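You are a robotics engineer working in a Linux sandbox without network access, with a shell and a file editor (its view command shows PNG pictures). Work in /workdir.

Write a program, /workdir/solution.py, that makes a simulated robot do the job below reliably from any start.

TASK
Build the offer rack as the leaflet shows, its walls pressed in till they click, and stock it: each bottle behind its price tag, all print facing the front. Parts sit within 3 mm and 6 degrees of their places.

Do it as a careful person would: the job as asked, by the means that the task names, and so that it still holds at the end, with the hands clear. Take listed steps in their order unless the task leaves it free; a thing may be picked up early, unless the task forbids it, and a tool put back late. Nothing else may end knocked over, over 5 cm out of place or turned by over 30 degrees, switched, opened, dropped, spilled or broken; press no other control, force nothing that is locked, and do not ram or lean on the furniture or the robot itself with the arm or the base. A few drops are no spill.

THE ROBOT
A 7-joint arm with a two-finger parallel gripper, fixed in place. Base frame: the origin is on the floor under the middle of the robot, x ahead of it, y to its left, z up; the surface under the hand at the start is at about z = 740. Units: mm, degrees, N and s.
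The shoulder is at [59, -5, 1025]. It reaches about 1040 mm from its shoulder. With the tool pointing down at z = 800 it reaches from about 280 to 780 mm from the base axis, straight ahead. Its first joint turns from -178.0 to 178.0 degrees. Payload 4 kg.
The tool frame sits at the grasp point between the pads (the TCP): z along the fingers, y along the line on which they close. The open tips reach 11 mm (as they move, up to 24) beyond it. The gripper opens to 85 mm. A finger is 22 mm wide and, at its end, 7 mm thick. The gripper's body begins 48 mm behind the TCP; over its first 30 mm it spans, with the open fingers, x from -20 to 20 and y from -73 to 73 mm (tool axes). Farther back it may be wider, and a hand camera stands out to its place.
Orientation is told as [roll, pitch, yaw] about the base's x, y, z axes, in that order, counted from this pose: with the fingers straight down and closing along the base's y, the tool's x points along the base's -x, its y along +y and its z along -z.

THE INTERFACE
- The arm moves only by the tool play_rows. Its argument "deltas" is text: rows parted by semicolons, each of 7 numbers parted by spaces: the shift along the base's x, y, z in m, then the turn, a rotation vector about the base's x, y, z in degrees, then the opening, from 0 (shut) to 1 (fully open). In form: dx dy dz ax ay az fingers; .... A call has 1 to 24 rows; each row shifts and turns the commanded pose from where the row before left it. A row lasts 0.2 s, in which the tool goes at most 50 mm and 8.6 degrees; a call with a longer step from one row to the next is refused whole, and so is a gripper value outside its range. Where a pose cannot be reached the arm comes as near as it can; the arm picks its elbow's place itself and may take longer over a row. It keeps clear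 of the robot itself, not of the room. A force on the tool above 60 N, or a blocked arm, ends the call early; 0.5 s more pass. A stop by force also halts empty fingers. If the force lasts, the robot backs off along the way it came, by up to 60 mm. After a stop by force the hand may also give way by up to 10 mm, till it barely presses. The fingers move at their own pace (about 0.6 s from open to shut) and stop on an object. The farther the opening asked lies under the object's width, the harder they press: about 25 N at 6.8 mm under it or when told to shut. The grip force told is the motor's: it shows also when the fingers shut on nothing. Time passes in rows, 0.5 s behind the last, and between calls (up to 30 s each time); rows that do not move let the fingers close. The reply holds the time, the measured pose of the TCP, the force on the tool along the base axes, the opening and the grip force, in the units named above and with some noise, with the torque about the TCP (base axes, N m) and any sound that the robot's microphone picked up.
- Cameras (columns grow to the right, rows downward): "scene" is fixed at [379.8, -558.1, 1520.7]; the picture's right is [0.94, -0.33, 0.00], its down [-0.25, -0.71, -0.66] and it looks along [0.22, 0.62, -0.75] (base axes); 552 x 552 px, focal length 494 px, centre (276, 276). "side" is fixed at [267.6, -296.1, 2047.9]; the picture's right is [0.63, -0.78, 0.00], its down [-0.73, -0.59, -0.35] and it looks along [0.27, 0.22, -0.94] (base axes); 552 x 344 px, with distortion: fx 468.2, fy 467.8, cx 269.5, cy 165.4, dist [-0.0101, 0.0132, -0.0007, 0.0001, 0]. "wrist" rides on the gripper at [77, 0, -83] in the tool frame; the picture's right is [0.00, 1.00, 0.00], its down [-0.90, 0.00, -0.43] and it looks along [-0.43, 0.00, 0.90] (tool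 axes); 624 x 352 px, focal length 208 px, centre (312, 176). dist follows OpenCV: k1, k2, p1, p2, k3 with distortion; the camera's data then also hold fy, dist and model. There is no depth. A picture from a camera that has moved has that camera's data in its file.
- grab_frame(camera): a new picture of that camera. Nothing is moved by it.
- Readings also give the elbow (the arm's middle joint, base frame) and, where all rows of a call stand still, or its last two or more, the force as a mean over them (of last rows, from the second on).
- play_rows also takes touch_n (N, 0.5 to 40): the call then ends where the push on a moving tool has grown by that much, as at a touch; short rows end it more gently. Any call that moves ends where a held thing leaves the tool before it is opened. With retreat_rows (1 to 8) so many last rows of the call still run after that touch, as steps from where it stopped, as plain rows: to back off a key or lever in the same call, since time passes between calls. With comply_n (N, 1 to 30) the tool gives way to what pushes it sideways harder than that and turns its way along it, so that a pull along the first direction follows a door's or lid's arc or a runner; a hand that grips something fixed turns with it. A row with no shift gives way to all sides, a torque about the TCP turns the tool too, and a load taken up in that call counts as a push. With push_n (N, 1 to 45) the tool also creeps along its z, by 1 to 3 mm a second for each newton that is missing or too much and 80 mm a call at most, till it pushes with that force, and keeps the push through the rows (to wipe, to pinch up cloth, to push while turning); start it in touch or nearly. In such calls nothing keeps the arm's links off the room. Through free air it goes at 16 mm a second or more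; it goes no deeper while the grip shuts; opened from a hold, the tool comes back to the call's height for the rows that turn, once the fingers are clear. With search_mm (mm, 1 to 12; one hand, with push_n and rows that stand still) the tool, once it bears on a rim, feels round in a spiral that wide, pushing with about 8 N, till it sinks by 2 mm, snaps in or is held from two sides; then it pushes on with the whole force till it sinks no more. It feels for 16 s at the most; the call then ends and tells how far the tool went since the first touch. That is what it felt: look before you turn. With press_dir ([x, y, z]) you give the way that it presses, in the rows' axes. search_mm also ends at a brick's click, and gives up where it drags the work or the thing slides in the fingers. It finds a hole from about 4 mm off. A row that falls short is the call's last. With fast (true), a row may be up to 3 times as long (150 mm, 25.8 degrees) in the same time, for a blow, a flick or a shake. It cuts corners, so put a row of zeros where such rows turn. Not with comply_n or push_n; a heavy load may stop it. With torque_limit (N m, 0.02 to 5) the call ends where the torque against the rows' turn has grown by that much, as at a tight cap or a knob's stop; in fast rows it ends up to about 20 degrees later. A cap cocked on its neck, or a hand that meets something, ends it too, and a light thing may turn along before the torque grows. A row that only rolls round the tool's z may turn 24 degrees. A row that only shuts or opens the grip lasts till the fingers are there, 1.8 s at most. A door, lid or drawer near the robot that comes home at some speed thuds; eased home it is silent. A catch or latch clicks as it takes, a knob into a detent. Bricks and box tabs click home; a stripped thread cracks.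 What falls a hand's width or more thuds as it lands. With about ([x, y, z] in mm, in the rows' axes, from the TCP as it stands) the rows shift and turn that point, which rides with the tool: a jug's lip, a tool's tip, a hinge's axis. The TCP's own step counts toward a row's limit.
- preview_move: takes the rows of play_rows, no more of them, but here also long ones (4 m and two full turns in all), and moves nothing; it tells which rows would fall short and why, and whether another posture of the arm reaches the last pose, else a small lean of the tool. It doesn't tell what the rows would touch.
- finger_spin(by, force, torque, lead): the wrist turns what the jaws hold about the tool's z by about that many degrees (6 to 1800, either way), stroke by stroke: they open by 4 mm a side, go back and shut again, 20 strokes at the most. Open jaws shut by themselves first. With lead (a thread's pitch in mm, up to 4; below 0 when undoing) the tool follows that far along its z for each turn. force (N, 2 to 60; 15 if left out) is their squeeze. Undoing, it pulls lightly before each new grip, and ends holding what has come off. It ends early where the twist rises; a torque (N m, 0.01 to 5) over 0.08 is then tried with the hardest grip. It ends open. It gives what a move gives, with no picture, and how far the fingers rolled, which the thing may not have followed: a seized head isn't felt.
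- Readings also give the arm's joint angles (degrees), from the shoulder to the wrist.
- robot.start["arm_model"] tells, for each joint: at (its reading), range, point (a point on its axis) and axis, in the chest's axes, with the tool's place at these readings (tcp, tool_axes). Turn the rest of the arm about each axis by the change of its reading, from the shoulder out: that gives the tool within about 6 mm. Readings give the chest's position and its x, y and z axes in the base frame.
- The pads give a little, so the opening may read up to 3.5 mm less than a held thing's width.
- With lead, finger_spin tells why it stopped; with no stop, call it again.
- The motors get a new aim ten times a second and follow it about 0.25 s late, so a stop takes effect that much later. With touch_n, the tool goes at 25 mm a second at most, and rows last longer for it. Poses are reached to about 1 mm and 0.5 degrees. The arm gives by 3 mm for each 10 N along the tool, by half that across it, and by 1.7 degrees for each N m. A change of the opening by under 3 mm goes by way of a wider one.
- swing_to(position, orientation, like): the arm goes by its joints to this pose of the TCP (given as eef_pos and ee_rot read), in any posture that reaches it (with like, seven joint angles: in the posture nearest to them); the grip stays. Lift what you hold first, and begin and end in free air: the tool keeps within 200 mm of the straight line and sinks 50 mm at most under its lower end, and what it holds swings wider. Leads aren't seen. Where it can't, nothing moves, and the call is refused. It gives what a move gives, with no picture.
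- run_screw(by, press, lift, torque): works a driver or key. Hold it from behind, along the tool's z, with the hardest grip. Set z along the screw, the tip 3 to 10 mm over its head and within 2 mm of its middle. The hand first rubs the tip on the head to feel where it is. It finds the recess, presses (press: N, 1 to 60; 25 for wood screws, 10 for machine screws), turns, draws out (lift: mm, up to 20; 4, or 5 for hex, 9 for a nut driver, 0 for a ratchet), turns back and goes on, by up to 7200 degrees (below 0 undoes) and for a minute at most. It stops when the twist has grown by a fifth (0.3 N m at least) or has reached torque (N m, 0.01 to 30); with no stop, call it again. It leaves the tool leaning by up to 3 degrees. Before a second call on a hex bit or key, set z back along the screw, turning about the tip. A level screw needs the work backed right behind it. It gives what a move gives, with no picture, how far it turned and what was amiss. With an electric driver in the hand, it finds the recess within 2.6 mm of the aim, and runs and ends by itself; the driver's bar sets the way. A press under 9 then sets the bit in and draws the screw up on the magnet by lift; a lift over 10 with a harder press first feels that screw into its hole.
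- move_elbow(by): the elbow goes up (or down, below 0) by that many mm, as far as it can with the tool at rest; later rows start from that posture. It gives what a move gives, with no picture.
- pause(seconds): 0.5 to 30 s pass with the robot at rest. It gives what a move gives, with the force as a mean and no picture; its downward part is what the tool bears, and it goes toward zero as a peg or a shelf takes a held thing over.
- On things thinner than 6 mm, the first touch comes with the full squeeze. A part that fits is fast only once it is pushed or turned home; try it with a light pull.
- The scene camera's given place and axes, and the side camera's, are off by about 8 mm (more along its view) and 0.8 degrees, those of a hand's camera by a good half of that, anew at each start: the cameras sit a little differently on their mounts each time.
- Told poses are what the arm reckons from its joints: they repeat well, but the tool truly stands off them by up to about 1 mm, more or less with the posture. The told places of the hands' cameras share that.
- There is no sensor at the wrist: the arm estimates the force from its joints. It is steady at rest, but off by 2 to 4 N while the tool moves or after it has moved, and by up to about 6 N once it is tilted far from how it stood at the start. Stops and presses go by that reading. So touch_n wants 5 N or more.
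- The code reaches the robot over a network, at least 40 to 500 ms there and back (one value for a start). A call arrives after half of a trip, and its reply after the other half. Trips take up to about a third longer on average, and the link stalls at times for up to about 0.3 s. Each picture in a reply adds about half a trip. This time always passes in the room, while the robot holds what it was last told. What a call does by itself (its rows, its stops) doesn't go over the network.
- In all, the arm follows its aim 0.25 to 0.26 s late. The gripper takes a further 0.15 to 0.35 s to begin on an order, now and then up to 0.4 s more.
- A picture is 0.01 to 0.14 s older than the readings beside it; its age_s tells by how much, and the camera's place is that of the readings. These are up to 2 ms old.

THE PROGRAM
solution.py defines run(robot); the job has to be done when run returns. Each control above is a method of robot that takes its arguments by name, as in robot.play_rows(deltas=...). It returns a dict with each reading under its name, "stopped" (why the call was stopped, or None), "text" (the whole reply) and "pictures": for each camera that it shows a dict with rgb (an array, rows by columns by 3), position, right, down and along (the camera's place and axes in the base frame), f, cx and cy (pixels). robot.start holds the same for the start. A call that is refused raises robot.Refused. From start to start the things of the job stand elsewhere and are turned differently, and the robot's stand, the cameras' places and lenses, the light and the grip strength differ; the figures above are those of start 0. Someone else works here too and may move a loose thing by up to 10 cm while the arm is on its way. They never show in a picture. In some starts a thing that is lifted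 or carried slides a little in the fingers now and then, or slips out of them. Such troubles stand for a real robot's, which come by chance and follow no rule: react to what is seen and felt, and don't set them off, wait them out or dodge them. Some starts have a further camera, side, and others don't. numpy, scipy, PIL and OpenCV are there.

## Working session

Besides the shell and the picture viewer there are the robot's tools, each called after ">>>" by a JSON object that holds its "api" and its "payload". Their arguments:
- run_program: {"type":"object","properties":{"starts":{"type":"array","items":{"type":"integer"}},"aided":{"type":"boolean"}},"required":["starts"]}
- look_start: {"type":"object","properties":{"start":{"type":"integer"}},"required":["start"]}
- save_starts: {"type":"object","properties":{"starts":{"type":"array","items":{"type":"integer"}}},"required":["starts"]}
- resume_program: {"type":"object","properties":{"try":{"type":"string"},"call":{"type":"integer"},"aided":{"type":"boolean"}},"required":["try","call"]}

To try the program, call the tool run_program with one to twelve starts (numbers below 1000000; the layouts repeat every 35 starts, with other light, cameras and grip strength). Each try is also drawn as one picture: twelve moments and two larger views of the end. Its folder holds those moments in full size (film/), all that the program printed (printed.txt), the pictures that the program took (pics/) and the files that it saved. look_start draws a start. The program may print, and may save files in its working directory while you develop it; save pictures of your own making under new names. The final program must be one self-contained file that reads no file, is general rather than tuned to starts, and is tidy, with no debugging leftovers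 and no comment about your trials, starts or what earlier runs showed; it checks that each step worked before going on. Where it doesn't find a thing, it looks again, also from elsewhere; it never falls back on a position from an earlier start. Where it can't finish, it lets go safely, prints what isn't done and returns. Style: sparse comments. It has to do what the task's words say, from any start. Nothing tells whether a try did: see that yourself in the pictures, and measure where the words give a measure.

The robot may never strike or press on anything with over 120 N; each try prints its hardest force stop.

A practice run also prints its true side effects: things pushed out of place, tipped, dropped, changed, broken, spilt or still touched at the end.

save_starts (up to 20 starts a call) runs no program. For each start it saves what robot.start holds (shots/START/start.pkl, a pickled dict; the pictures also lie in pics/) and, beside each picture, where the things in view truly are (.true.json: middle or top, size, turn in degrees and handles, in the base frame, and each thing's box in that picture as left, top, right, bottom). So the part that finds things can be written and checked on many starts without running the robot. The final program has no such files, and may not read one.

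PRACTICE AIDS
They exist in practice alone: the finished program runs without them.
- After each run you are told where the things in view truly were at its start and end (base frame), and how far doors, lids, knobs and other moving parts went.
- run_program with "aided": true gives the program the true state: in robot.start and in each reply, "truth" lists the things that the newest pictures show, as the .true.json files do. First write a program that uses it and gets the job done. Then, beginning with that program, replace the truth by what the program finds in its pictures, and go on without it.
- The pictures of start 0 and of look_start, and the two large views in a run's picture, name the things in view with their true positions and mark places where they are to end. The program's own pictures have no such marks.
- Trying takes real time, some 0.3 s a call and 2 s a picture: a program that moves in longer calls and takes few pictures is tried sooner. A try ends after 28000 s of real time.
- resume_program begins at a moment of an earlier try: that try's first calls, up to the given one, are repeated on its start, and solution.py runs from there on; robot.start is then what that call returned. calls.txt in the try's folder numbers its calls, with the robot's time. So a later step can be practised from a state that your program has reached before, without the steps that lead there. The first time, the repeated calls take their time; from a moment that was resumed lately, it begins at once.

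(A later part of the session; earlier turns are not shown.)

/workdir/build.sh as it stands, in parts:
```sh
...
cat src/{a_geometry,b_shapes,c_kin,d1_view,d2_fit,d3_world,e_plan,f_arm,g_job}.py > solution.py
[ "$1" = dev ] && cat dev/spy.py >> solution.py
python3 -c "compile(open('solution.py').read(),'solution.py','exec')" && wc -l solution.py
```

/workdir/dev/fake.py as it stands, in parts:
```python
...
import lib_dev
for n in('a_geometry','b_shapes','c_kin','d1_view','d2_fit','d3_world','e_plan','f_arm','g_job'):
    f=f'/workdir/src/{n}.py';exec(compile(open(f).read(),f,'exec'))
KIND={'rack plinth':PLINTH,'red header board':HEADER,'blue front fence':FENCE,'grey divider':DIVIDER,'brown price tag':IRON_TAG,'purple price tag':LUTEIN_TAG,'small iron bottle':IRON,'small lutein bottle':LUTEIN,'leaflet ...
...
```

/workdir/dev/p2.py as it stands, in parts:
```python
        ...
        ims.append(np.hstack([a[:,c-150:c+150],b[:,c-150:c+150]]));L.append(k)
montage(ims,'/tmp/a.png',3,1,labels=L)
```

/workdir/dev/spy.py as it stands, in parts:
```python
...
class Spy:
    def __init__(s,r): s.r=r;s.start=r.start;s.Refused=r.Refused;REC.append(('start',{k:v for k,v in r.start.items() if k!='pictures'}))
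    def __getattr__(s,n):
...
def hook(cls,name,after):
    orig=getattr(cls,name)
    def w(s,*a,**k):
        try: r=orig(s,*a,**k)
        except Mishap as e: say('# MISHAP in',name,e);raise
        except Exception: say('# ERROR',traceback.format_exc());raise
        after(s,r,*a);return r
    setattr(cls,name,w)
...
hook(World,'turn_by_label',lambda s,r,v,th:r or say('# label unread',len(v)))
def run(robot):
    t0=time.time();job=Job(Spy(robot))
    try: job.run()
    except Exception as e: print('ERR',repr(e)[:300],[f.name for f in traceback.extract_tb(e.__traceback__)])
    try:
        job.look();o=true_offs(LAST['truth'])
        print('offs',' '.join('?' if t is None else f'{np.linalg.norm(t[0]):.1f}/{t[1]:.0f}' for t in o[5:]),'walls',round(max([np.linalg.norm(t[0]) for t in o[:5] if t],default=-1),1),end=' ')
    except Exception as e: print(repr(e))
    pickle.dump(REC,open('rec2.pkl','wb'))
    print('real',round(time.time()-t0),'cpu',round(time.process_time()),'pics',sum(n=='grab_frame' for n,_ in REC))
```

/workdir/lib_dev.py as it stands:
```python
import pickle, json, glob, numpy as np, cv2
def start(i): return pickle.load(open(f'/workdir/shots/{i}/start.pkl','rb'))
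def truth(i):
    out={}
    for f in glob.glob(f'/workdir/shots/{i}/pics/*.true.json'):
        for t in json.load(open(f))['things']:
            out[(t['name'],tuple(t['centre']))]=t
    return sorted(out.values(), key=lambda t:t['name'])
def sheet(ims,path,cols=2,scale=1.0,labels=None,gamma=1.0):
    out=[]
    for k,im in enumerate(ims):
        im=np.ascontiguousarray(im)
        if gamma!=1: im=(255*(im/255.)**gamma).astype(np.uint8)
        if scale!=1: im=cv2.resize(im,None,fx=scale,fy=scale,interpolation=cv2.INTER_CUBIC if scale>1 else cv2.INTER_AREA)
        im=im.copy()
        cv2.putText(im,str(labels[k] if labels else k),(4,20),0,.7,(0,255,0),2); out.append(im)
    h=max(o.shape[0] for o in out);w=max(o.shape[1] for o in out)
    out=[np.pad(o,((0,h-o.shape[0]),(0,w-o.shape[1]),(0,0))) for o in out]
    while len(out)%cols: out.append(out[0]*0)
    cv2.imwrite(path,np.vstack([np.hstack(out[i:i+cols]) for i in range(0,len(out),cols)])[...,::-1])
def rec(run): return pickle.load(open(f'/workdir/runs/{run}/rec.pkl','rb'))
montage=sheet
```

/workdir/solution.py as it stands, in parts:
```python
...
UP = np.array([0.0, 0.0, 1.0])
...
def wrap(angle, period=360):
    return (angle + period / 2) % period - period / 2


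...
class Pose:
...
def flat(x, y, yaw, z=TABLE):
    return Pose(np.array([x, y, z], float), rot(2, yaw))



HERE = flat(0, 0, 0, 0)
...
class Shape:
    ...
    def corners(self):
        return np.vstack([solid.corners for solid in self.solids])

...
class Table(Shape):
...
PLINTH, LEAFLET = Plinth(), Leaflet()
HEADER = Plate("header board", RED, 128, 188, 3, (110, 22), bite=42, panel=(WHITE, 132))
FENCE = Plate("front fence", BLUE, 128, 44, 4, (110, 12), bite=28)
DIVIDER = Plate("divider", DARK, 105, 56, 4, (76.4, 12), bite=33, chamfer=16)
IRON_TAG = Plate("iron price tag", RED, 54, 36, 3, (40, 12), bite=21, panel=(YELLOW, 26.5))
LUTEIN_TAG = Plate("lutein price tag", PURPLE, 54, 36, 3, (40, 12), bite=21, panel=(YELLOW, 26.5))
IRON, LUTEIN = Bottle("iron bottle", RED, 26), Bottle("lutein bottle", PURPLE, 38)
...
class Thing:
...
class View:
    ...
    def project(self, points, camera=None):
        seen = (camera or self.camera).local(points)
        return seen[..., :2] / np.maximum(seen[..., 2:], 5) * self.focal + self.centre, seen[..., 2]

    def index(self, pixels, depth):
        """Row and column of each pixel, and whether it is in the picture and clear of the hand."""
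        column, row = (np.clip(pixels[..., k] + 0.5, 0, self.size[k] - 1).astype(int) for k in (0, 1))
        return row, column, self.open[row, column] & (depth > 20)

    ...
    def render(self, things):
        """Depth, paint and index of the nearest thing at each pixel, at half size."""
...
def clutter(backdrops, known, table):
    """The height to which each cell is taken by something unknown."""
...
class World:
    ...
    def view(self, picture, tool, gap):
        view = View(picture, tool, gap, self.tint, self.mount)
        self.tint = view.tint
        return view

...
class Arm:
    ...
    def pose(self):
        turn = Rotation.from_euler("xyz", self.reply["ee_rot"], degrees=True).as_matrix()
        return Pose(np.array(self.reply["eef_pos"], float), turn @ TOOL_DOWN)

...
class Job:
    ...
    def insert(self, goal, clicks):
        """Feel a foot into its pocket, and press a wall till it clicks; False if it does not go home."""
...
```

>>> {"api": "run_program", "payload": {"starts": [101,102,103,104,105,106], "aided": true}}

```text
start 101: the program ran to its end; ended at 948 s after 421 calls; force stops 0; side effects: none; picture: runs/013_start101/film.png
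truly, at the start (base frame, mm): rack plinth middle [489.0, 193.0, 751.0], turned 105.0 degrees; brown price tag middle [323.0, -69.0, 758.0], turned -60.0 degrees; small iron bottle middle [477.0, 47.0, 782.0], turned -58.0 degrees; small iron bottle middle [542.0, -64.0, 782.0], turned 70.0 degrees; purple price tag middle [303.0, 10.0, 758.0], turned -114.0 degrees; small lutein bottle middle [411.0, -69.0, 782.0], turned -107.0 degrees; small lutein bottle middle [571.0, 30.0, 782.0], turned 113.0 degrees; grey divider middle [362.0, 322.0, 768.0], turned -82.0 degrees; grey divider middle [514.0, 313.0, 768.0], turned -86.0 degrees; grey divider middle [463.0, 513.0, 768.0], turned -107.0 degrees; blue front fence middle [503.0, 405.0, 762.0], turned -87.0 degrees; red header board middle [594.0, 458.0, 834.0], turned -91.0 degrees; leaflet middle [751.0, 221.0, 873.0], turned -83.0 degrees
truly, at the end (base frame, mm): rack plinth middle [489.0, 193.0, 751.0], turned 105.0 degrees; brown price tag middle [563.0, 183.0, 770.0], turned 105.0 degrees; small iron bottle middle [515.0, 170.0, 805.0], turned 104.0 degrees; small iron bottle middle [463.0, 155.0, 805.0], turned 107.0 degrees; purple price tag middle [548.0, 239.0, 770.0], turned 105.0 degrees; small lutein bottle middle [500.0, 227.0, 805.0], turned 105.0 degrees; small lutein bottle middle [449.0, 212.0, 805.0], turned 105.0 degrees; grey divider middle [497.0, 134.0, 780.0], turned 105.0 degrees; grey divider middle [466.0, 248.0, 780.0], turned 105.0 degrees; grey divider middle [482.0, 191.0, 780.0], turned 105.0 degrees; blue front fence middle [535.0, 205.0, 774.0], turned -75.0 degrees; red header board middle [428.0, 176.0, 846.0], turned 105.0 degrees; leaflet middle [751.0, 221.0, 873.0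], turned -83.0 degrees
the plinth is not where it was
The rack is built and stocked.
offs 0.8/0 0.5/0 0.8/2 0.8/-1 1.2/0 0.7/0 walls 0.7 real 912 cpu 57 pics 89

start 102: the program ran to its end; ended at 3388 s after 1251 calls; force stops 0; side effects: none; picture: runs/013_start102/film.png
truly, at the start (base frame, mm): rack plinth middle [582.0, 264.0, 751.0], turned 180.0 degrees; brown price tag middle [425.0, 36.0, 758.0], turned -79.0 degrees; small iron bottle middle [529.0, 109.0, 782.0], turned -25.0 degrees; small iron bottle middle [653.0, 7.0, 782.0], turned -117.0 degrees; purple price tag middle [434.0, 132.0, 758.0], turned 42.0 degrees; small lutein bottle middle [543.0, -26.0, 782.0], turned 9.0 degrees; small lutein bottle middle [699.0, 104.0, 782.0], turned 92.0 degrees; grey divider middle [467.0, 433.0, 768.0], turned -106.0 degrees; grey divider middle [502.0, 503.0, 768.0], turned -111.0 degrees; grey divider middle [460.0, 579.0, 768.0], turned -85.0 degrees; blue front fence middle [600.0, 486.0, 762.0], turned 94.0 degrees; red header board middle [662.0, 504.0, 834.0], turned -106.0 degrees
truly, at the end (base frame, mm): rack plinth middle [581.0, 263.0, 751.0], turned -179.0 degrees; brown price tag middle [610.0, 332.0, 770.0], turned -179.0 degrees; small iron bottle middle [548.0, 131.0, 782.0], turned 42.0 degrees; small iron bottle middle [653.0, 7.0, 782.0], turned -117.0 degrees; purple price tag middle [550.0, 331.0, 770.0], turned -179.0 degrees; small lutein bottle middle [543.0, -26.0, 782.0], turned 9.0 degrees; small lutein bottle middle [699.0, 104.0, 782.0], turned 92.0 degrees; grey divider middle [522.0, 254.0, 780.0], turned 1.0 degrees; grey divider middle [640.0, 256.0, 780.0], turned 1.0 degrees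; grey divider middle [581.0, 255.0, 780.0], turned -179.0 degrees; blue front fence middle [580.0, 311.0, 774.0], turned 1.0 degrees; red header board middle [582.0, 200.0, 846.0], turned -179.0 degrees; short post middle [534.0, -190.0, 784.0], turned -90.0 degrees
the plinth is not where it was
the plinth is not where it was
the plinth is not where it was
the plinth is not where it was
the plinth is not where it was
the plinth is not where it was
the plinth is not where it was
the plinth is not where it was
the plinth is not where it was
the plinth is not where it was
the plinth is not where it was
the plinth is not where it was
the plinth is not where it was
the plinth is not where it was
the plinth is not where it was
the plinth is not where it was
the iron price tag is not where it was
the iron price tag is not where it was
the plinth is not where it was
the plinth is not where it was
the plinth is not where it was
the plinth is not where it was
the plinth is not where it was
Non-positive determinant (left-handed or null coordinate frame) in rotation matrix 0: [[ 6.26566034e-173 -1.90366548e-173  3.89028658e-187]
 [ 2.92070371e-172 -8.87392120e-173 -1.05708152e-187]
 [-9.31445843e-173  2.83009965e-173 -6.97732970e-188]].
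Non-positive determinant (left-handed or null coordinate frame) in rotation matrix 0: [[0. 0. 0.]
 [0. 0. 0.]
 [0. 0. 0.]].
Not in place: iron price tag, lutein price tag, iron bottle, iron bottle, lutein bottle, lutein bottle
offs 1.0/0 0.7/0 118.7/-139 165.8/-139 193.5/-89 232.5/-89 walls 0.5 real 3088 cpu 408 pics 287

start 103: the program ran to its end; ended at 1416 s after 519 calls; force stops 0; side effects: none; picture: runs/013_start103/film.png
truly, at the start (base frame, mm): rack plinth middle [413.0, 231.0, 751.0], turned -88.0 degrees; brown price tag middle [373.0, -32.0, 758.0], turned -105.0 degrees; small iron bottle middle [479.0, 77.0, 782.0], turned 160.0 degrees; small iron bottle middle [700.0, 37.0, 782.0], turned -121.0 degrees; purple price tag middle [373.0, 109.0, 758.0], turned -99.0 degrees; small lutein bottle middle [520.0, -14.0, 782.0], turned -146.0 degrees; small lutein bottle middle [612.0, 81.0, 782.0], turned -51.0 degrees; grey divider middle [393.0, 343.0, 768.0], turned -98.0 degrees; grey divider middle [467.0, 402.0, 768.0], turned -96.0 degrees; grey divider middle [474.0, 503.0, 768.0], turned -98.0 degrees; blue front fence middle [596.0, 263.0, 762.0], turned 49.0 degrees; red header board middle [588.0, 409.0, 834.0], turned -105.0 degrees
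truly, at the end (base frame, mm): rack plinth middle [410.0, 231.0, 751.0], turned -88.0 degrees; brown price tag middle [340.0, 258.0, 770.0], turned -88.0 degrees; small iron bottle middle [479.0, 77.0, 782.0], turned 160.0 degrees; small iron bottle middle [700.0, 37.0, 782.0], turned -121.0 degrees; purple price tag middle [373.0, 109.0, 758.0], turned -99.0 degrees; small lutein bottle middle [520.0, -14.0, 782.0], turned -146.0 degrees; small lutein bottle middle [612.0, 81.0, 782.0], turned -51.0 degrees; grey divider middle [419.0, 172.0, 780.0], turned -88.0 degrees; grey divider middle [417.0, 231.0, 780.0], turned 92.0 degrees; grey divider middle [416.0, 290.0, 780.0], turned 92.0 degrees; blue front fence middle [362.0, 229.0, 774.0], turned -89.0 degrees; red header board middle [473.0, 232.0, 846.0], turned -88.0 degrees
the divider did not go into its place
the iron price tag cannot be reached
the iron price tag is not where it was
the iron price tag is not where it was
the iron price tag is not where it was
the iron price tag is not where it was
the iron price tag is not where it was
the iron price tag is not where it was
the iron price tag is not where it was
the iron price tag is not where it was
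the iron price tag is not where it was
the iron price tag is not where it was
the iron price tag is not where it was
the iron price tag is not where it was
Not in place: iron price tag, lutein price tag, iron bottle, iron bottle, lutein bottle, lutein bottle
offs 0.2/0 96.1/-11 189.4/-112 204.8/-112 207.5/37 251.3/-58 walls 1.3 real 1308 cpu 140 pics 155

start 104: the program ran to its end; ended at 951 s after 409 calls; force stops 0; side effects: none; picture: runs/013_start104/film.png
truly, at the start (base frame, mm): rack plinth middle [546.0, 296.0, 751.0], turned -37.0 degrees; brown price tag middle [341.0, 35.0, 758.0], turned -104.0 degrees; small iron bottle middle [495.0, 95.0, 782.0], turned -72.0 degrees; small iron bottle middle [599.0, 23.0, 782.0], turned -139.0 degrees; purple price tag middle [382.0, 155.0, 758.0], turned -22.0 degrees; small lutein bottle middle [477.0, -9.0, 782.0], turned -107.0 degrees; small lutein bottle middle [652.0, 138.0, 782.0], turned -82.0 degrees; grey divider middle [473.0, 451.0, 768.0], turned -79.0 degrees; grey divider middle [531.0, 502.0, 768.0], turned -106.0 degrees; grey divider middle [492.0, 588.0, 768.0], turned -108.0 degrees; blue front fence middle [732.0, 354.0, 762.0], turned 93.0 degrees; red header board middle [617.0, 527.0, 834.0], turned -95.0 degrees
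truly, at the end (base frame, mm): rack plinth middle [546.0, 297.0, 751.0], turned -37.0 degrees; brown price tag middle [341.0, 35.0, 758.0], turned -104.0 degrees; small iron bottle middle [495.0, 95.0, 782.0], turned -72.0 degrees; small iron bottle middle [599.0, 23.0, 782.0], turned -139.0 degrees; purple price tag middle [382.0, 155.0, 758.0], turned -22.0 degrees; small lutein bottle middle [477.0, -9.0, 782.0], turned -107.0 degrees; small lutein bottle middle [652.0, 138.0, 782.0], turned -82.0 degrees; grey divider middle [551.0, 303.0, 780.0], turned -37.0 degrees; grey divider middle [552.0, 528.0, 744.0], turned 70.0 degrees; grey divider middle [504.0, 338.0, 780.0], turned -37.0 degrees; blue front fence middle [517.0, 258.0, 774.0], turned 143.0 degrees; red header board middle [584.0, 347.0, 846.0], turned -37.0 degrees; short post middle [484.0, -190.0, 784.0], turned -90.0 degrees; long post middle [569.0, -190.0, 809.0], turned -90.0 degrees
the divider slipped out of the fingers
the divider is not where it was
the divider is not where it was
the divider is not where it was
the divider is not where it was
the divider is not where it was
the divider is not where it was
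the divider is not where it was
the divider is not where it was
the divider is not where it was
the divider is not where it was
the divider is not where it was
the divider is not where it was
the divider is not where it was
Not in place: divider, iron price tag, lutein price tag, iron bottle, iron bottle, lutein bottle, lutein bottle
offs 264.7/-67 161.8/15 253.0/-35 206.0/-35 181.1/-45 158.6/-45 walls 58.6 real 888 cpu 87 pics 140

start 105: the program ran to its end; ended at 2051 s after 896 calls; force stops 0; side effects: none; picture: runs/013_start105/film.png
truly, at the start (base frame, mm): rack plinth middle [504.0, 32.0, 751.0], turned -100.0 degrees; brown price tag middle [475.0, -295.0, 758.0], turned -92.0 degrees; small iron bottle middle [535.0, -153.0, 782.0], turned -85.0 degrees; small iron bottle middle [732.0, -123.0, 782.0], turned -99.0 degrees; purple price tag middle [445.0, -139.0, 758.0], turned -102.0 degrees; small lutein bottle middle [607.0, -265.0, 782.0], turned -117.0 degrees; small lutein bottle middle [623.0, -190.0, 782.0], turned 179.0 degrees; grey divider middle [508.0, 182.0, 768.0], turned -88.0 degrees; grey divider middle [523.0, 255.0, 768.0], turned -67.0 degrees; grey divider middle [601.0, 365.0, 768.0], turned -91.0 degrees; blue front fence middle [654.0, 200.0, 762.0], turned -99.0 degrees; red header board middle [762.0, 233.0, 834.0], turned -75.0 degrees; brass bearing middle [444.0, -440.0, 745.0], turned 90.0 degrees; short post middle [534.0, -440.0, 784.0], turned -90.0 degrees; long post middle [619.0, -440.0, 809.0], turned -90.0 degrees; orange turntable middle [479.0, -575.0, 759.0], turned -90.0 degrees
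truly, at the end (base frame, mm): rack plinth middle [503.0, 33.0, 751.0], turned -101.0 degrees; brown price tag middle [441.0, 75.0, 770.0], turned -101.0 degrees; small iron bottle middle [490.0, 65.0, 805.0], turned -99.0 degrees; small iron bottle middle [539.0, 57.0, 805.0], turned -99.0 degrees; purple price tag middle [430.0, 17.0, 770.0], turned -101.0 degrees; small lutein bottle middle [794.0, -231.0, 765.0], turned -26.0 degrees; small lutein bottle middle [426.0, -130.0, 765.0], turned 106.0 degrees; grey divider middle [522.0, 90.0, 780.0], turned 79.0 degrees; grey divider middle [511.0, 32.0, 780.0], turned 79.0 degrees; grey divider middle [500.0, -26.0, 780.0], turned -101.0 degrees; blue front fence middle [456.0, 42.0, 774.0], turned -100.0 degrees; red header board middle [565.0, 22.0, 846.0], turned -101.0 degrees
divider did not go into its place
the divider slipped out of the fingers
the iron price tag cannot be reached
the plinth is not where it was
the plinth is not where it was
the lutein bottle slipped out of the fingers
the plinth is not where it was
the plinth is not where it was
the lutein bottle slipped out of the fingers
the lutein bottle cannot be reached
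the lutein bottle cannot be reached
the lutein bottle cannot be reached
the lutein bottle cannot be reached
the iron price tag cannot be reached
the iron price tag cannot be reached
the plinth is not where it was
the iron price tag cannot be reached
no iron price tag was found
no iron price tag was found
no iron price tag was found
solution.py:114: RuntimeWarning: overflow encountered in cast
  reach = -(self.planes @ np.r_[eye, 1]).astype(np.float32)[:, None] / slope
solution.py:656: RuntimeWarning: overflow encountered in matmul
  column, row, depth = to_picture.transpose(1, 0, 2) @ np.c_[points, np.ones(len(points))].T.astype(np.float32)
solution.py:661: RuntimeWarning: overflow encountered in divide
  column, row = (np.clip(a / depth, 0, size - 1).astype(np.int32) for a, size in zip((column, row), view.size.tolist()))
solution.py:655: RuntimeWarning: overflow encountered in cast
  to_picture = np.concatenate([lens @ R, ((p - view.camera.p) @ lens.T)[..., None]], 2).astype(np.float32)
solution.py:113: RuntimeWarning: overflow encountered in cast
  slope = self.planes[:, :3] @ rays.T.astype(np.float32) + np.float32(1e-9)
solution.py:113: RuntimeWarning: invalid value encountered in matmul
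  slope = self.planes[:, :3] @ rays.T.astype(np.float32) + np.float32(1e-9)
solution.py:656: RuntimeWarning: invalid value encountered in matmul
  column, row, depth = to_picture.transpose(1, 0, 2) @ np.c_[points, np.ones(len(points))].T.astype(np.float32)
solution.py:661: RuntimeWarning: invalid value encountered in divide
  column, row = (np.clip(a / depth, 0, size - 1).astype(np.int32) for a, size in zip((column, row), view.size.tolist()))
solution.py:661: RuntimeWarning: invalid value encountered in cast
  column, row = (np.clip(a / depth, 0, size - 1).astype(np.int32) for a, size in zip((column, row), view.size.tolist()))
ERR IndexError('index -2147483648 is out of bounds for axis 0 with size 219648') ['run', 'run', 'complete', 'w', 'recover', 'survey', 'w', 'find_all', 'track_rack', 'quality', '<genexpr>', 'tally', 'weigh']
offs 0.3/0 0.6/0 3.9/2 1.0/2 169.9/-153 152.5/-153 walls 1.2 real 1987 cpu 265 pics 256

start 106: the program ran to its end; ended at 1322 s after 632 calls; force stops 0; side effects: none; picture: runs/013_start106/film.png
truly, at the start (base frame, mm): rack plinth middle [631.0, 331.0, 751.0], turned -3.0 degrees; brown price tag middle [345.0, 112.0, 758.0], turned -106.0 degrees; small iron bottle middle [504.0, 220.0, 782.0], turned -89.0 degrees; small iron bottle middle [589.0, 16.0, 782.0], turned 135.0 degrees; purple price tag middle [372.0, 207.0, 758.0], turned -77.0 degrees; small lutein bottle middle [450.0, 38.0, 782.0], turned 123.0 degrees; small lutein bottle middle [632.0, 193.0, 782.0], turned -88.0 degrees; grey divider middle [427.0, 379.0, 768.0], turned -102.0 degrees; grey divider middle [472.0, 478.0, 768.0], turned -61.0 degrees; grey divider middle [380.0, 554.0, 768.0], turned -117.0 degrees; blue front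 fence middle [562.0, 616.0, 762.0], turned 37.0 degrees; red header board middle [661.0, 534.0, 834.0], turned -76.0 degrees; short post middle [484.0, -190.0, 784.0], turned -90.0 degrees; long post middle [569.0, -190.0, 809.0], turned -90.0 degrees; brass bearing middle [394.0, -190.0, 745.0], turned 90.0 degrees; orange turntable middle [429.0, -325.0, 759.0], turned -90.0 degrees
truly, at the end (base frame, mm): rack plinth middle [630.0, 332.0, 751.0], turned -3.0 degrees; brown price tag middle [597.0, 264.0, 770.0], turned -3.0 degrees; small iron bottle middle [503.0, 220.0, 782.0], turned -89.0 degrees; small iron bottle middle [589.0, 16.0, 782.0], turned 135.0 degrees; purple price tag middle [558.0, 185.0, 745.0], turned -21.0 degrees; small lutein bottle middle [450.0, 38.0, 782.0], turned 123.0 degrees; small lutein bottle middle [632.0, 193.0, 782.0], turned -88.0 degrees; grey divider middle [690.0, 336.0, 780.0], turned -3.0 degrees; grey divider middle [631.0, 339.0, 780.0], turned -3.0 degrees; grey divider middle [572.0, 342.0, 780.0], turned 177.0 degrees; blue front fence middle [628.0, 284.0, 774.0], turned -3.0 degrees; red header board middle [633.0, 394.0, 846.0], turned -3.0 degrees; short post middle [484.0, -190.0, 784.0], turned -90.0 degrees; long post middle [569.0, -190.0, 809.0], turned -90.0 degrees
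the iron price tag cannot be reached
the plinth is not where it was
the lutein price tag slipped out of the fingers
the plinth is not where it was
the plinth is not where it was
the plinth is not where it was
the plinth is not where it was
the plinth is not where it was
the lutein price tag slipped out of the fingers
the lutein price tag cannot be reached
the lutein price tag cannot be reached
the lutein price tag cannot be reached
the lutein price tag cannot be reached
the lutein price tag cannot be reached
the lutein price tag cannot be reached
the lutein price tag cannot be reached
Not in place: lutein price tag, iron bottle, iron bottle, lutein bottle, lutein bottle
offs 0.4/0 126.6/-18 179.7/-86 136.6/-86 175.8/-85 123.0/-85 walls 1.4 real 1223 cpu 99 pics 160
```

```bash
cd /workdir; grep '^#' runs/013_start101/log.txt | grep -v '^#   ' | cut -c1-170
```

```text
# found 6 missing [] 
# found 10 missing [] 
# confirm 2 header board at [594, 459, 834] e[-0.2, 1.1, -0.0] yaw 0.4 tilt 0/0
# examined 2 header board at [594, 459, 834] e[-0.2, 1.1, -0.0] yaw 0.4 tilt 0/0
# confirm 3 header board at [594, 459, 834] e[-0.3, 1.1, -0.0] yaw 0.3 tilt 0/0
# took header board cost 0.2 gap 22 foot False tipped False
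# confirm 1 plinth at [489, 193, 751] e[0.2, 0.0, -0.0] yaw 0.2 tilt 0/0
# confirm 2 front fence at [504, 406, 762] e[0.6, 0.5, 0.0] yaw -0.1 tilt 0/0
# examined 2 front fence at [504, 406, 762] e[0.6, 0.5, 0.0] yaw -0.1 tilt 0/0
# confirm 3 front fence at [503, 406, 762] e[0.4, 0.5, 0.0] yaw 0.1 tilt 0/0
# took front fence cost 0.0 gap 22 foot False tipped False
# confirm 1 plinth at [489, 193, 751] e[0.5, 0.3, -0.0] yaw 0.1 tilt 0/0
# confirm 2 divider at [463, 514, 768] e[-0.2, 1.3, 0.0] yaw 0.5 tilt 0/0
# examined 2 divider at [463, 514, 768] e[-0.2, 1.3, 0.0] yaw 0.5 tilt 0/0
# confirm 3 divider at [463, 514, 768] e[-0.2, 1.2, 0.0] yaw 0.5 tilt 0/0
# took divider cost 0.0 gap 22 foot False tipped False
# confirm 1 plinth at [490, 193, 751] e[0.6, 0.2, -0.0] yaw 0.1 tilt 0/0
# confirm 2 divider at [362, 323, 768] e[-0.5, 0.7, -0.0] yaw -0.1 tilt 0/0
# examined 2 divider at [362, 323, 768] e[-0.5, 0.7, -0.0] yaw -0.1 tilt 0/0
# confirm 3 divider at [362, 323, 768] e[-0.3, 0.8, -0.0] yaw -0.2 tilt 0/0
# took divider cost 0.1 gap 22 foot False tipped False
# confirm 1 plinth at [489, 194, 751] e[0.5, 0.7, -0.0] yaw 0.2 tilt 0/0
# confirm 2 divider at [514, 314, 768] e[-0.5, 0.9, -0.0] yaw -0.3 tilt 0/0
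# examined 2 divider at [514, 314, 768] e[-0.5, 0.9, -0.0] yaw -0.3 tilt 0/0
# confirm 3 divider at [514, 314, 768] e[-0.5, 0.9, -0.0] yaw -0.2 tilt 0/0
# took divider cost 0.2 gap 22 foot False tipped False
# confirm 1 plinth at [489, 193, 751] e[0.4, 0.2, -0.0] yaw 0.2 tilt 0/0
# confirm 2 iron price tag at [323, -68, 758] e[0.3, 1.1, 0.0] yaw -0.7 tilt 0/0
# examined 2 iron price tag at [323, -68, 758] e[0.3, 1.1, 0.0] yaw -0.7 tilt 0/0
# confirm 3 iron price tag at [323, -68, 758] e[0.1, 0.9, 0.0] yaw -0.0 tilt 0/0
# took iron price tag cost 3.9 gap 22 foot False tipped False
# confirm 1 plinth at [490, 194, 751] e[0.6, 0.9, -0.0] yaw 0.2 tilt 0/0
# confirm 2 iron price tag at [563, 184, 770] e[0.3, 0.5, -0.0] yaw -0.0 tilt 0/0
# examined 2 iron price tag at [563, 184, 770] e[0.3, 0.5, -0.0] yaw -0.0 tilt 0/0
# ACCEPT 5 1 True off [0.4, 0.4, -0.0] -0.2 true ([0.7, 0.3, 0.0], 0, 0)
# confirm 2 lutein price tag at [303, 10, 758] e[0.4, 0.5, 0.0] yaw -0.0 tilt 0/0
# examined 2 lutein price tag at [303, 10, 758] e[0.4, 0.5, 0.0] yaw -0.0 tilt 0/0
# confirm 3 lutein price tag at [303, 10, 758] e[0.5, 0.4, 0.0] yaw -0.2 tilt 0/0
# took lutein price tag cost 1.0 gap 22 foot False tipped False
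# confirm 1 plinth at [490, 193, 751] e[0.6, 0.5, -0.0] yaw 0.1 tilt 0/0
# confirm 2 lutein price tag at [548, 240, 770] e[0.2, 0.7, -0.0] yaw 0.5 tilt 0/0
# examined 2 lutein price tag at [548, 240, 770] e[0.2, 0.7, -0.0] yaw 0.5 tilt 0/0
# ACCEPT 6 1 True off [-0.3, -0.4, -0.0] 0.1 true ([-0.3, 0.3, 0.0], 0, 0)
# confirm 2 iron bottle at [542, -63, 782] e[0.3, 0.5, 0.5] yaw 1.0 tilt 0/0
# examined 2 iron bottle at [542, -63, 782] e[0.3, 0.5, 0.5] yaw 0.0 tilt 0/0
# confirm 3 iron bottle at [543, -64, 782] e[0.6, 0.2, 0.5] yaw 0.0 tilt 0/0
# took iron bottle cost 0.0 gap 60 foot False tipped False
# confirm 1 plinth at [490, 194, 751] e[0.8, 0.7, -0.0] yaw 0.4 tilt 0/0
# confirm 2 iron bottle at [463, 155, 804] e[0.4, 0.3, -0.5] yaw -1.6 tilt 0/0
# examined 2 iron bottle at [463, 155, 804] e[0.4, 0.3, -0.5] yaw 1.0 tilt 0/0
# ACCEPT 7 1 True off [-0.7, 0.4, -0.0] 2.7 true ([-0.5, 0.4, 0.5], 2, 0)
# confirm 2 iron bottle at [476, 47, 782] e[-0.9, 0.3, 0.5] yaw -1.0 tilt 0/0
# examined 2 iron bottle at [476, 47, 782] e[-0.9, 0.3, 0.5] yaw 1.0 tilt 0/0
# confirm 3 iron bottle at [476, 47, 782] e[-0.7, 0.2, 0.5] yaw 1.0 tilt 0/0
# took iron bottle cost 0.0 gap 60 foot False tipped False
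# confirm 1 plinth at [489, 193, 751] e[0.1, 0.3, -0.0] yaw 0.2 tilt 0/0
# confirm 2 iron bottle at [516, 171, 804] e[1.1, 1.1, -0.5] yaw 1.2 tilt 0/0
# examined 2 iron bottle at [516, 171, 804] e[1.1, 1.1, -0.5] yaw 0.3 tilt 0/0
# ACCEPT 8 1 True off [0.5, -0.8, -0.0] -1.0 true ([0.6, 0.3, 0.5], -1, 0)
# confirm 2 lutein bottle at [571, 31, 782] e[0.2, 0.9, 0.5] yaw -0.6 tilt 0/0
# examined 2 lutein bottle at [571, 31, 782] e[0.2, 0.9, 0.5] yaw -1.2 tilt 0/0
# confirm 3 lutein bottle at [571, 31, 782] e[0.4, 1.2, 0.5] yaw -1.2 tilt 0/0
# took lutein bottle cost 0.0 gap 60 foot False tipped False
# MISHAP in confirm the plinth is not where it was
# MISHAP in advance the plinth is not where it was
# found 6 missing [] 
# confirm 2 lutein bottle at [464, 310, 782] e[1.2, 0.5, 0.5] yaw -2.0 tilt 0/0
# examined 2 lutein bottle at [464, 310, 782] e[1.2, 0.5, 0.5] yaw 0.8 tilt 0/0
# confirm 3 lutein bottle at [464, 310, 782] e[1.1, 0.7, 0.5] yaw 0.8 tilt 0/0
# took lutein bottle cost 0.0 gap 60 foot False tipped False
# confirm 1 plinth at [490, 194, 751] e[1.1, 0.6, -0.0] yaw 0.3 tilt 0/0
# confirm 2 lutein bottle at [449, 213, 804] e[0.4, 1.0, -0.5] yaw 0.3 tilt 0/0
# examined 2 lutein bottle at [449, 213, 804] e[0.4, 1.0, -0.5] yaw -0.8 tilt 0/0
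# ACCEPT 9 1 True off [-0.2, -1.1, -0.0] -1.1 true ([-0.8, -0.8, 0.5], 0, 0)
# confirm 2 lutein bottle at [412, -69, 782] e[0.6, 0.1, 0.5] yaw -0.9 tilt 0/0
# examined 2 lutein bottle at [412, -69, 782] e[0.6, 0.1, 0.5] yaw -0.2 tilt 0/0
# confirm 3 lutein bottle at [411, -69, 782] e[-0.2, 0.2, 0.5] yaw -0.2 tilt 0/0
# took lutein bottle cost 0.1 gap 60 foot False tipped False
# confirm 1 plinth at [489, 193, 751] e[0.1, 0.1, -0.0] yaw 0.3 tilt 0/0
# confirm 2 lutein bottle at [501, 228, 804] e[0.5, 0.8, -0.5] yaw 0.3 tilt 0/0
# examined 2 lutein bottle at [501, 228, 804] e[0.5, 0.8, -0.5] yaw -0.1 tilt 0/0
# ACCEPT 10 1 True off [0.8, -0.6, -0.0] -0.4 true ([0.5, 0.1, 0.5], 0, 0)
# confirm 2 iron price tag at [563, 184, 770] e[0.1, 0.7, -0.0] yaw -0.0 tilt 0/0
# examined 2 iron price tag at [563, 184, 770] e[0.1, 0.7, -0.0] yaw -0.0 tilt 0/0
# ACCEPT 5 26 True off [0.5, 0.1, -0.0] -0.3 true ([0.7, 0.3, 0.0], 0, 0)
# confirm 2 lutein price tag at [548, 240, 770] e[-0.1, 0.8, -0.0] yaw 0.5 tilt 0/0
# examined 2 lutein price tag at [548, 240, 770] e[-0.1, 0.8, -0.0] yaw 0.5 tilt 0/0
# ACCEPT 6 26 True off [-0.0, -0.0, -0.0] 0.1 true ([-0.3, 0.3, 0.0], 0, 0)
# confirm 2 iron bottle at [464, 156, 804] e[1.3, 1.1, -0.5] yaw 1.1 tilt 0/0
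# examined 2 iron bottle at [464, 156, 804] e[1.3, 1.1, -0.5] yaw -2.3 tilt 0/0
# ACCEPT 7 26 True off [-0.2, -0.1, -0.0] -0.6 true ([-0.5, 0.4, 0.5], 2, 0)
# confirm 2 iron bottle at [516, 171, 804] e[0.6, 1.4, -0.5] yaw 0.2 tilt 0/0
# examined 2 iron bottle at [516, 171, 804] e[0.6, 1.4, -0.5] yaw 0.7 tilt 0/0
# ACCEPT 8 26 True off [0.9, -0.3, -0.0] -0.7 true ([0.6, 0.3, 0.5], -1, 0)
# confirm 2 lutein bottle at [450, 213, 804] e[0.7, 0.5, -0.5] yaw -0.8 tilt 0/0
# examined 2 lutein bottle at [450, 213, 804] e[0.7, 0.5, -0.5] yaw 1.6 tilt 0/0
# ACCEPT 9 26 True off [-0.3, -1.3, -0.0] 1.2 true ([-0.8, -0.8, 0.5], 0, 0)
# confirm 2 lutein bottle at [500, 227, 804] e[0.3, 0.4, -0.5] yaw -0.0 tilt 0/0
# examined 2 lutein bottle at [500, 227, 804] e[0.3, 0.4, -0.5] yaw 0.4 tilt 0/0
# ACCEPT 10 26 True off [0.3, -0.4, -0.0] 0.1 true ([0.5, 0.1, 0.5], 0, 0)
```

```bash
cd /workdir; grep -n -B3 'MISHAP in confirm' runs/013_start102/log.txt | cut -c1-200 | head -40; echo; grep -n '^#' runs/013_start103/log.txt | grep -v '#   ' | sed -n 20,48p | cut -c1-170
```

```text
337-260 t631.3 go<travel<travel<carry_to  [560.0, 276.0, 1022.0] [0.1, -29.8, -89.4] F[-0.8, 1.1, -1.1] g38.1/25.5 q[43, 55, 11, 31, 16, 112, 59]  
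338-261 t633.1 go<travel<travel<carry_to  [610.1, 257.0, 946.5] [0.0, -29.8, -89.4] F[-0.9, 0.2, 0.2] g38.1/25.6 q[39, 62, 11, 30, 16, 105, 60]  
339-262 PIC
340:# MISHAP in confirm the plinth is not where it was
--
411-318 t771.5 go<travel<travel<carry_to  [559.9, 276.3, 1022.2] [0.1, -30.0, -89.3] F[-1.4, 1.1, -0.1] g38.1/26.0 q[47, 56, 26, 31, 5, 111, 63]  
412-319 t773.1 go<travel<travel<carry_to  [609.8, 258.3, 946.4] [0.1, -30.0, -89.3] F[-1.8, 0.9, -0.4] g38.1/25.7 q[43, 62, 25, 30, 5, 104, 64]  
413-320 PIC
414:# MISHAP in confirm the plinth is not where it was
--
483-374 t912.3 go<travel<travel<carry_to  [559.5, 276.3, 1021.1] [-0.2, -30.1, -89.2] F[-1.8, 1.0, -1.0] g38.1/25.3 q[47, 56, 26, 31, 5, 111, 63]  
484-375 t913.9 go<travel<travel<carry_to  [610.5, 258.9, 945.7] [-0.2, -30.1, -89.2] F[-0.9, 1.4, -0.5] g38.1/25.5 q[42, 63, 25, 29, 4, 105, 64]  
485-376 PIC
486:# MISHAP in confirm the plinth is not where it was
--
555-430 t1052.4 go<travel<travel<carry_to  [559.9, 276.8, 1022.2] [0.0, -30.1, -89.6] F[-1.9, 0.4, 0.6] g38.1/25.5 q[47, 56, 26, 31, 6, 112, 63]  
556-431 t1054.0 go<travel<travel<carry_to  [610.0, 258.2, 946.0] [0.0, -30.1, -89.5] F[-1.8, 1.4, -0.6] g38.1/25.2 q[43, 63, 27, 30, 3, 105, 64]  
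557-432 PIC
558:# MISHAP in confirm the plinth is not where it was
--
629-488 t1191.0 go<travel<travel<carry_to  [559.9, 276.3, 1021.9] [-0.2, -30.2, -89.4] F[-1.7, 1.8, -2.1] g38.1/25.5 q[47, 56, 26, 30, 5, 112, 63]  
630-489 t1192.6 go<travel<travel<carry_to  [610.2, 258.9, 945.7] [0.1, -30.0, -89.3] F[-2.1, 1.6, -1.7] g38.1/25.1 q[43, 63, 25, 30, 4, 104, 64]  
631-490 PIC
632:# MISHAP in confirm the plinth is not where it was
--
703-546 t1330.2 go<travel<travel<carry_to  [559.5, 276.6, 1022.2] [0.2, -30.1, -89.4] F[-1.9, 1.0, -1.6] g38.1/26.0 q[47, 56, 27, 31, 5, 111, 63]  
704-547 t1332.0 go<travel<travel<carry_to  [610.2, 258.4, 945.9] [0.1, -30.0, -89.3] F[-2.5, 1.6, -0.8] g38.1/26.1 q[43, 62, 25, 30, 4, 104, 64]  
705-548 PIC
706:# MISHAP in confirm the plinth is not where it was
--
775-602 t1471.2 go<travel<travel<carry_to  [560.0, 277.1, 1022.0] [0.1, -29.9, -89.3] F[-2.6, 0.5, -0.5] g38.1/25.4 q[47, 56, 26, 31, 5, 111, 63]  
776-603 t1472.9 go<travel<travel<carry_to  [610.9, 258.7, 945.4] [0.0, -29.9, -89.3] F[-1.5, 1.1, -1.3] g38.1/25.7 q[42, 63, 25, 30, 4, 104, 64]  
777-604 PIC
778:# MISHAP in confirm the plinth is not where it was
--
849-660 t1611.9 go<travel<travel<carry_to  [559.5, 276.7, 1022.5] [-0.1, -29.9, -89.1] F[-1.7, 1.5, -1.5] g38.1/25.8 q[50, 57, 40, 32, -5, 111, 67]  
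850-661 t1613.5 go<travel<travel<carry_to  [610.4, 259.1, 946.2] [-0.1, -30.0, -89.1] F[-1.4, 1.0, -1.4] g38.1/26.1 q[46, 64, 40, 30, -8, 105, 68]  
851-662 PIC
852:# MISHAP in confirm the plinth is not where it was
--

151:# confirm 1 plinth at [413, 230, 751] e[-0.2, -1.3, -0.0] yaw -0.0 tilt 0/0
168:# confirm 2 divider at [473, 502, 768] e[-0.6, -0.5, 0.0] yaw 0.7 tilt 0/0
169:# examined 2 divider at [473, 502, 768] e[-0.6, -0.5, 0.0] yaw 0.7 tilt 0/0
175:# confirm 3 divider at [473, 502, 768] e[-0.7, -0.6, 0.0] yaw 0.5 tilt 0/0
181:# took divider cost 0.0 gap 22 foot False tipped False
187:# confirm 1 plinth at [413, 230, 751] e[-0.4, -1.5, -0.0] yaw -0.1 tilt 0/0
203:# confirm 2 divider at [393, 343, 768] e[-0.3, -0.1, 0.0] yaw 0.1 tilt 0/0
204:# examined 2 divider at [393, 343, 768] e[-0.3, -0.1, 0.0] yaw 0.1 tilt 0/0
208:# confirm 3 divider at [392, 342, 768] e[-0.5, -0.6, 0.0] yaw -0.1 tilt 0/0
214:# took divider cost 0.5 gap 22 foot False tipped False
220:# confirm 1 plinth at [412, 230, 751] e[-0.7, -1.0, -0.0] yaw 0.1 tilt 0/0
232:# MISHAP in advance the divider did not go into its place
259:# label unread 6
260:# label unread 6
261:# found 6 missing [] 
276:# confirm 2 divider at [406, 383, 768] e[-0.3, -1.1, 0.0] yaw -0.7 tilt 0/0
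277:# examined 2 divider at [406, 383, 768] e[-0.3, -1.1, 0.0] yaw -0.7 tilt 0/0
283:# confirm 3 divider at [406, 383, 768] e[-0.4, -1.0, 0.0] yaw -0.5 tilt 0/0
289:# took divider cost 0.0 gap 22 foot False tipped False
295:# confirm 1 plinth at [411, 230, 751] e[-1.2, -0.6, -0.0] yaw 0.3 tilt 0/0
311:# confirm 2 iron price tag at [372, -33, 758] e[-1.3, -0.9, 0.0] yaw -1.0 tilt 0/0
312:# examined 2 iron price tag at [372, -33, 758] e[-1.3, -0.9, 0.0] yaw -1.0 tilt 0/0
318:# confirm 3 iron price tag at [372, -33, 758] e[-1.1, -1.0, 0.0] yaw -0.5 tilt 0/0
324:# took iron price tag cost 0.1 gap 22 foot False tipped False
330:# confirm 1 plinth at [411, 230, 751] e[-0.4, -1.3, -0.0] yaw 0.0 tilt 0/0
344:# confirm 2 iron price tag at [344, 253, 760] e[4.4, -4.5, -10.2] yaw 1.3 tilt 19/0 askew
345:# examined 2 iron price tag at [344, 253, 760] e[4.4, -4.5, -10.2] yaw 1.3 tilt 19/0 askew
346:# ACCEPT 5 1 False off [3.6, -0.6, -9.2] 1.8 true ([0.1, 0.2, 0.0], 0, 0)
347:# MISHAP in advance the iron price tag cannot be reached
```

```bash
cd /workdir; python3 - <<'EOF'
s=open('dev/spy.py').read()
s=s.replace("def run(robot):",'''SNAP=[]
def snap(kind,job_or_world,views,thing):
    w=getattr(job_or_world,'world',job_or_world);P=lambda p:p and (p.p,p.R)
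    SNAP.append(dict(kind=kind,call=len(REC),views=[(v.number,P(v.tool),v.gap) for v in views],thing=w.things.index(thing) if thing in w.things else None,
        held=w.things.index(JOB[0].arm.part) if JOB[0].arm.part in w.things else None,
        things=[(t.shape.name,P(t.pose),P(t.place),t.askew) for t in w.things],table=w.table and w.table.shape.corners[:len(w.table.shape.corners)//2]+0.5*UP,top=w.top,mount=P(w.mount),tint=w.tint,clutter=w.clutter.astype('f4'),room=w.room.astype('f4')))
JOB=[]
def before(cls,name,f):
    orig=getattr(cls,name)
    def w(s,*a,**k): f(s,*a);return orig(s,*a,**k)
    setattr(cls,name,w)
before(Job,'confirm',lambda s,v,th:snap('confirm',s,v,th))
before(World,'find_all',lambda s,v:snap('survey',s,v,None))
hook(Job,'look',lambda s,r:setattr(r,'number',len(REC)-1))
def run(robot):''').replace("job=Job(Spy(robot))","job=Job(Spy(robot));JOB.append(job)").replace("pickle.dump(REC,open('rec2.pkl','wb'))","pickle.dump(REC,open('rec2.pkl','wb'));pickle.dump(SNAP,open('snap.pkl','wb'))")
open('dev/spy.py','w').write(s)
EOF
cat > dev/replay.py <<'EOF'
"""Re-run a try's own solution on its recorded replies, to write snap.pkl."""
import sys,os,pickle,cv2,shutil
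name=sys.argv[1];limit=int(sys.argv[2]) if sys.argv[2:] else 10**9
d=f'/workdir/runs/{name}';R=pickle.load(open(d+'/rec2.pkl','rb'))
os.makedirs(f'/tmp/rp/{name}',exist_ok=True);os.chdir(f'/tmp/rp/{name}')
src=open(d+'/solution.py').read().split('import pickle, time, traceback')[0]+open('/workdir/dev/spy.py').read()
exec(compile(src,'solution.py','exec'))
class Robot:
    class Refused(Exception): pass
    def __init__(s): s.start=R[0][1];s.k=0
    def __getattr__(s,n):
        def f(**k):
            s.k+=1
            if s.k>limit: raise SystemError('limit')
            m,r=R[s.k];assert m==n,(s.k,m,n)
            if isinstance(r,str): raise s.Refused(r)
            if 'pictures' in r: r=dict(r,pictures={'wrist':dict(r['pictures']['wrist'],rgb=cv2.imdecode(r['pictures']['wrist']['rgb'],1))})
            return r
        return f
run(Robot());shutil.copy('snap.pkl',d+'/snap.pkl')
EOF
cat > dev/vc.py <<'EOF'
"""Loads the present sources and the snapshots of a dev run."""
import sys,os,time,functools; sys.path.insert(0,'/workdir')
from lib_dev import *
for n in('a_geometry','b_shapes','c_kin','d1_view','d2_fit','d3_world','e_plan','f_arm','g_job'):
    f=f'/workdir/src/{n}.py';exec(compile(open(f).read(),f,'exec'))
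np.set_printoptions(suppress=True,linewidth=170,precision=2)
KIND={'rack plinth':PLINTH,'red header board':HEADER,'blue front fence':FENCE,'grey divider':DIVIDER,'brown price tag':IRON_TAG,'purple price tag':LUTEIN_TAG,'small iron bottle':IRON,'small lutein bottle':LUTEIN,'leaflet':LEAFLET}
NAMED={s.name:s for s in KIND.values()}
def tpose(t):
    p=flat(*t['centre'][:2],t['yaw']+(90 if 'div' in t['name'] else 0),t['centre'][2]-t['size'][2]/2)
    return p@flat(0,-96.5,0,0) if t['name']=='leaflet' else p
@functools.lru_cache(2)
def load(run): return [pickle.load(open(f'/workdir/runs/{run}/{n}.pkl','rb')) for n in('rec2','snap')]
def scene(run,s):
    REC=load(run)[0];P=lambda p:p and Pose(*p);w=World()
    w.things=[Thing(NAMED[n],P(p),P(pl),a) for n,p,pl,a in s['things']]
    w.plinth=next((t for t in w.things if t.shape is PLINTH),None)
    if s['table'] is not None: w.table=Thing(Table(s['table']),HERE)
    w.top,w.mount,w.tint,w.clutter,w.room=s['top'],P(s['mount']),s['tint'],s['clutter'],s['room']
    views=[]
    for k,tool,gap in s['views']:
        r=REC[k][1];pic=r['pictures']['wrist'];v=w.view(dict(pic,rgb=cv2.imdecode(pic['rgb'],1)),P(tool),gap);v.truth=r.get('truth',[]);views.append(v)
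    pick=lambda k:None if k is None else w.things[k]
    return w,views,pick(s['thing']),pick(s['held'])
def at(run,call): return scene(run,next(s for s in load(run)[1] if s['call']>=call))
def true_of(views,th):
    c=[t for v in views[::-1] for t in v.truth if KIND.get(t['name']) is th.shape]
    return min(c,key=lambda t:np.linalg.norm(t['centre']-th.middle),default=None)
def err(views,th):
    t=true_of(views,th)
    if t is None: return 'unseen'
    tilt=np.degrees(np.arccos(np.clip(th.pose.R[2,2],-1,1)))
    return f"{th.shape.name[:9]} e{(th.middle-t['centre']).round(1).tolist()} yaw {wrap(th.pose.yaw-tpose(t).yaw,th.shape.period):.1f} tilt {tilt:.0f}/{t['tilt']}{' askew' if th.askew else ''}"
COL=np.array([(200,160,110),(70,35,10),(255,255,255),(230,20,20),(80,200,255),(70,70,80),(150,50,230),(255,230,0),(0,200,0),(0,0,0)],'u1')
def overlay(V,things,extra=None):
    d,p,o=V.render(things);im=(255*(V.rgb/255)**.7).astype('u1');o2=np.kron(o,np.ones((2,2),'i1'))
    im[cv2.morphologyEx((o2+1).astype('u1'),cv2.MORPH_GRADIENT,np.ones((2,2)))>0]=(0,255,0)
    if extra is not None:
        u,z=V.project(extra);r,c,ok=V.index(u,z);im[r[ok],c[ok]]=(255,0,255)
    return im
def paints(V): return COL[V.odds.argmax(0)]
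def show(ims,cols=2,scale=1.0):
    if os.path.exists('/tmp/a.png'): os.remove('/tmp/a.png')
    montage(ims,'/tmp/a.png',cols,scale)
EOF
export OMP_NUM_THREADS=1; (for r in "101" "102 400" "103 420"; do set -- $r; python3 dev/replay.py 013_start$1 $2 | tail -2; done & for r in "104 300" "105 800" "106 560"; do set -- $r; python3 dev/replay.py 013_start$1 $2 | tail -2; done; wait) 2>&1 | cut -c1-200
```

```text
The rack is built and stocked.
offs 0.8/0 0.5/0 0.8/2 0.8/-1 1.2/0 0.7/0 walls 0.7 real 52 cpu 52 pics 89
SystemError('limit')
real 57 cpu 57 pics 92
SystemError('limit')
real 47 cpu 47 pics 70
SystemError('limit')
real 95 cpu 95 pics 112
SystemError('limit')
real 166 cpu 165 pics 209
SystemError('limit')
real 77 cpu 77 pics 132
```

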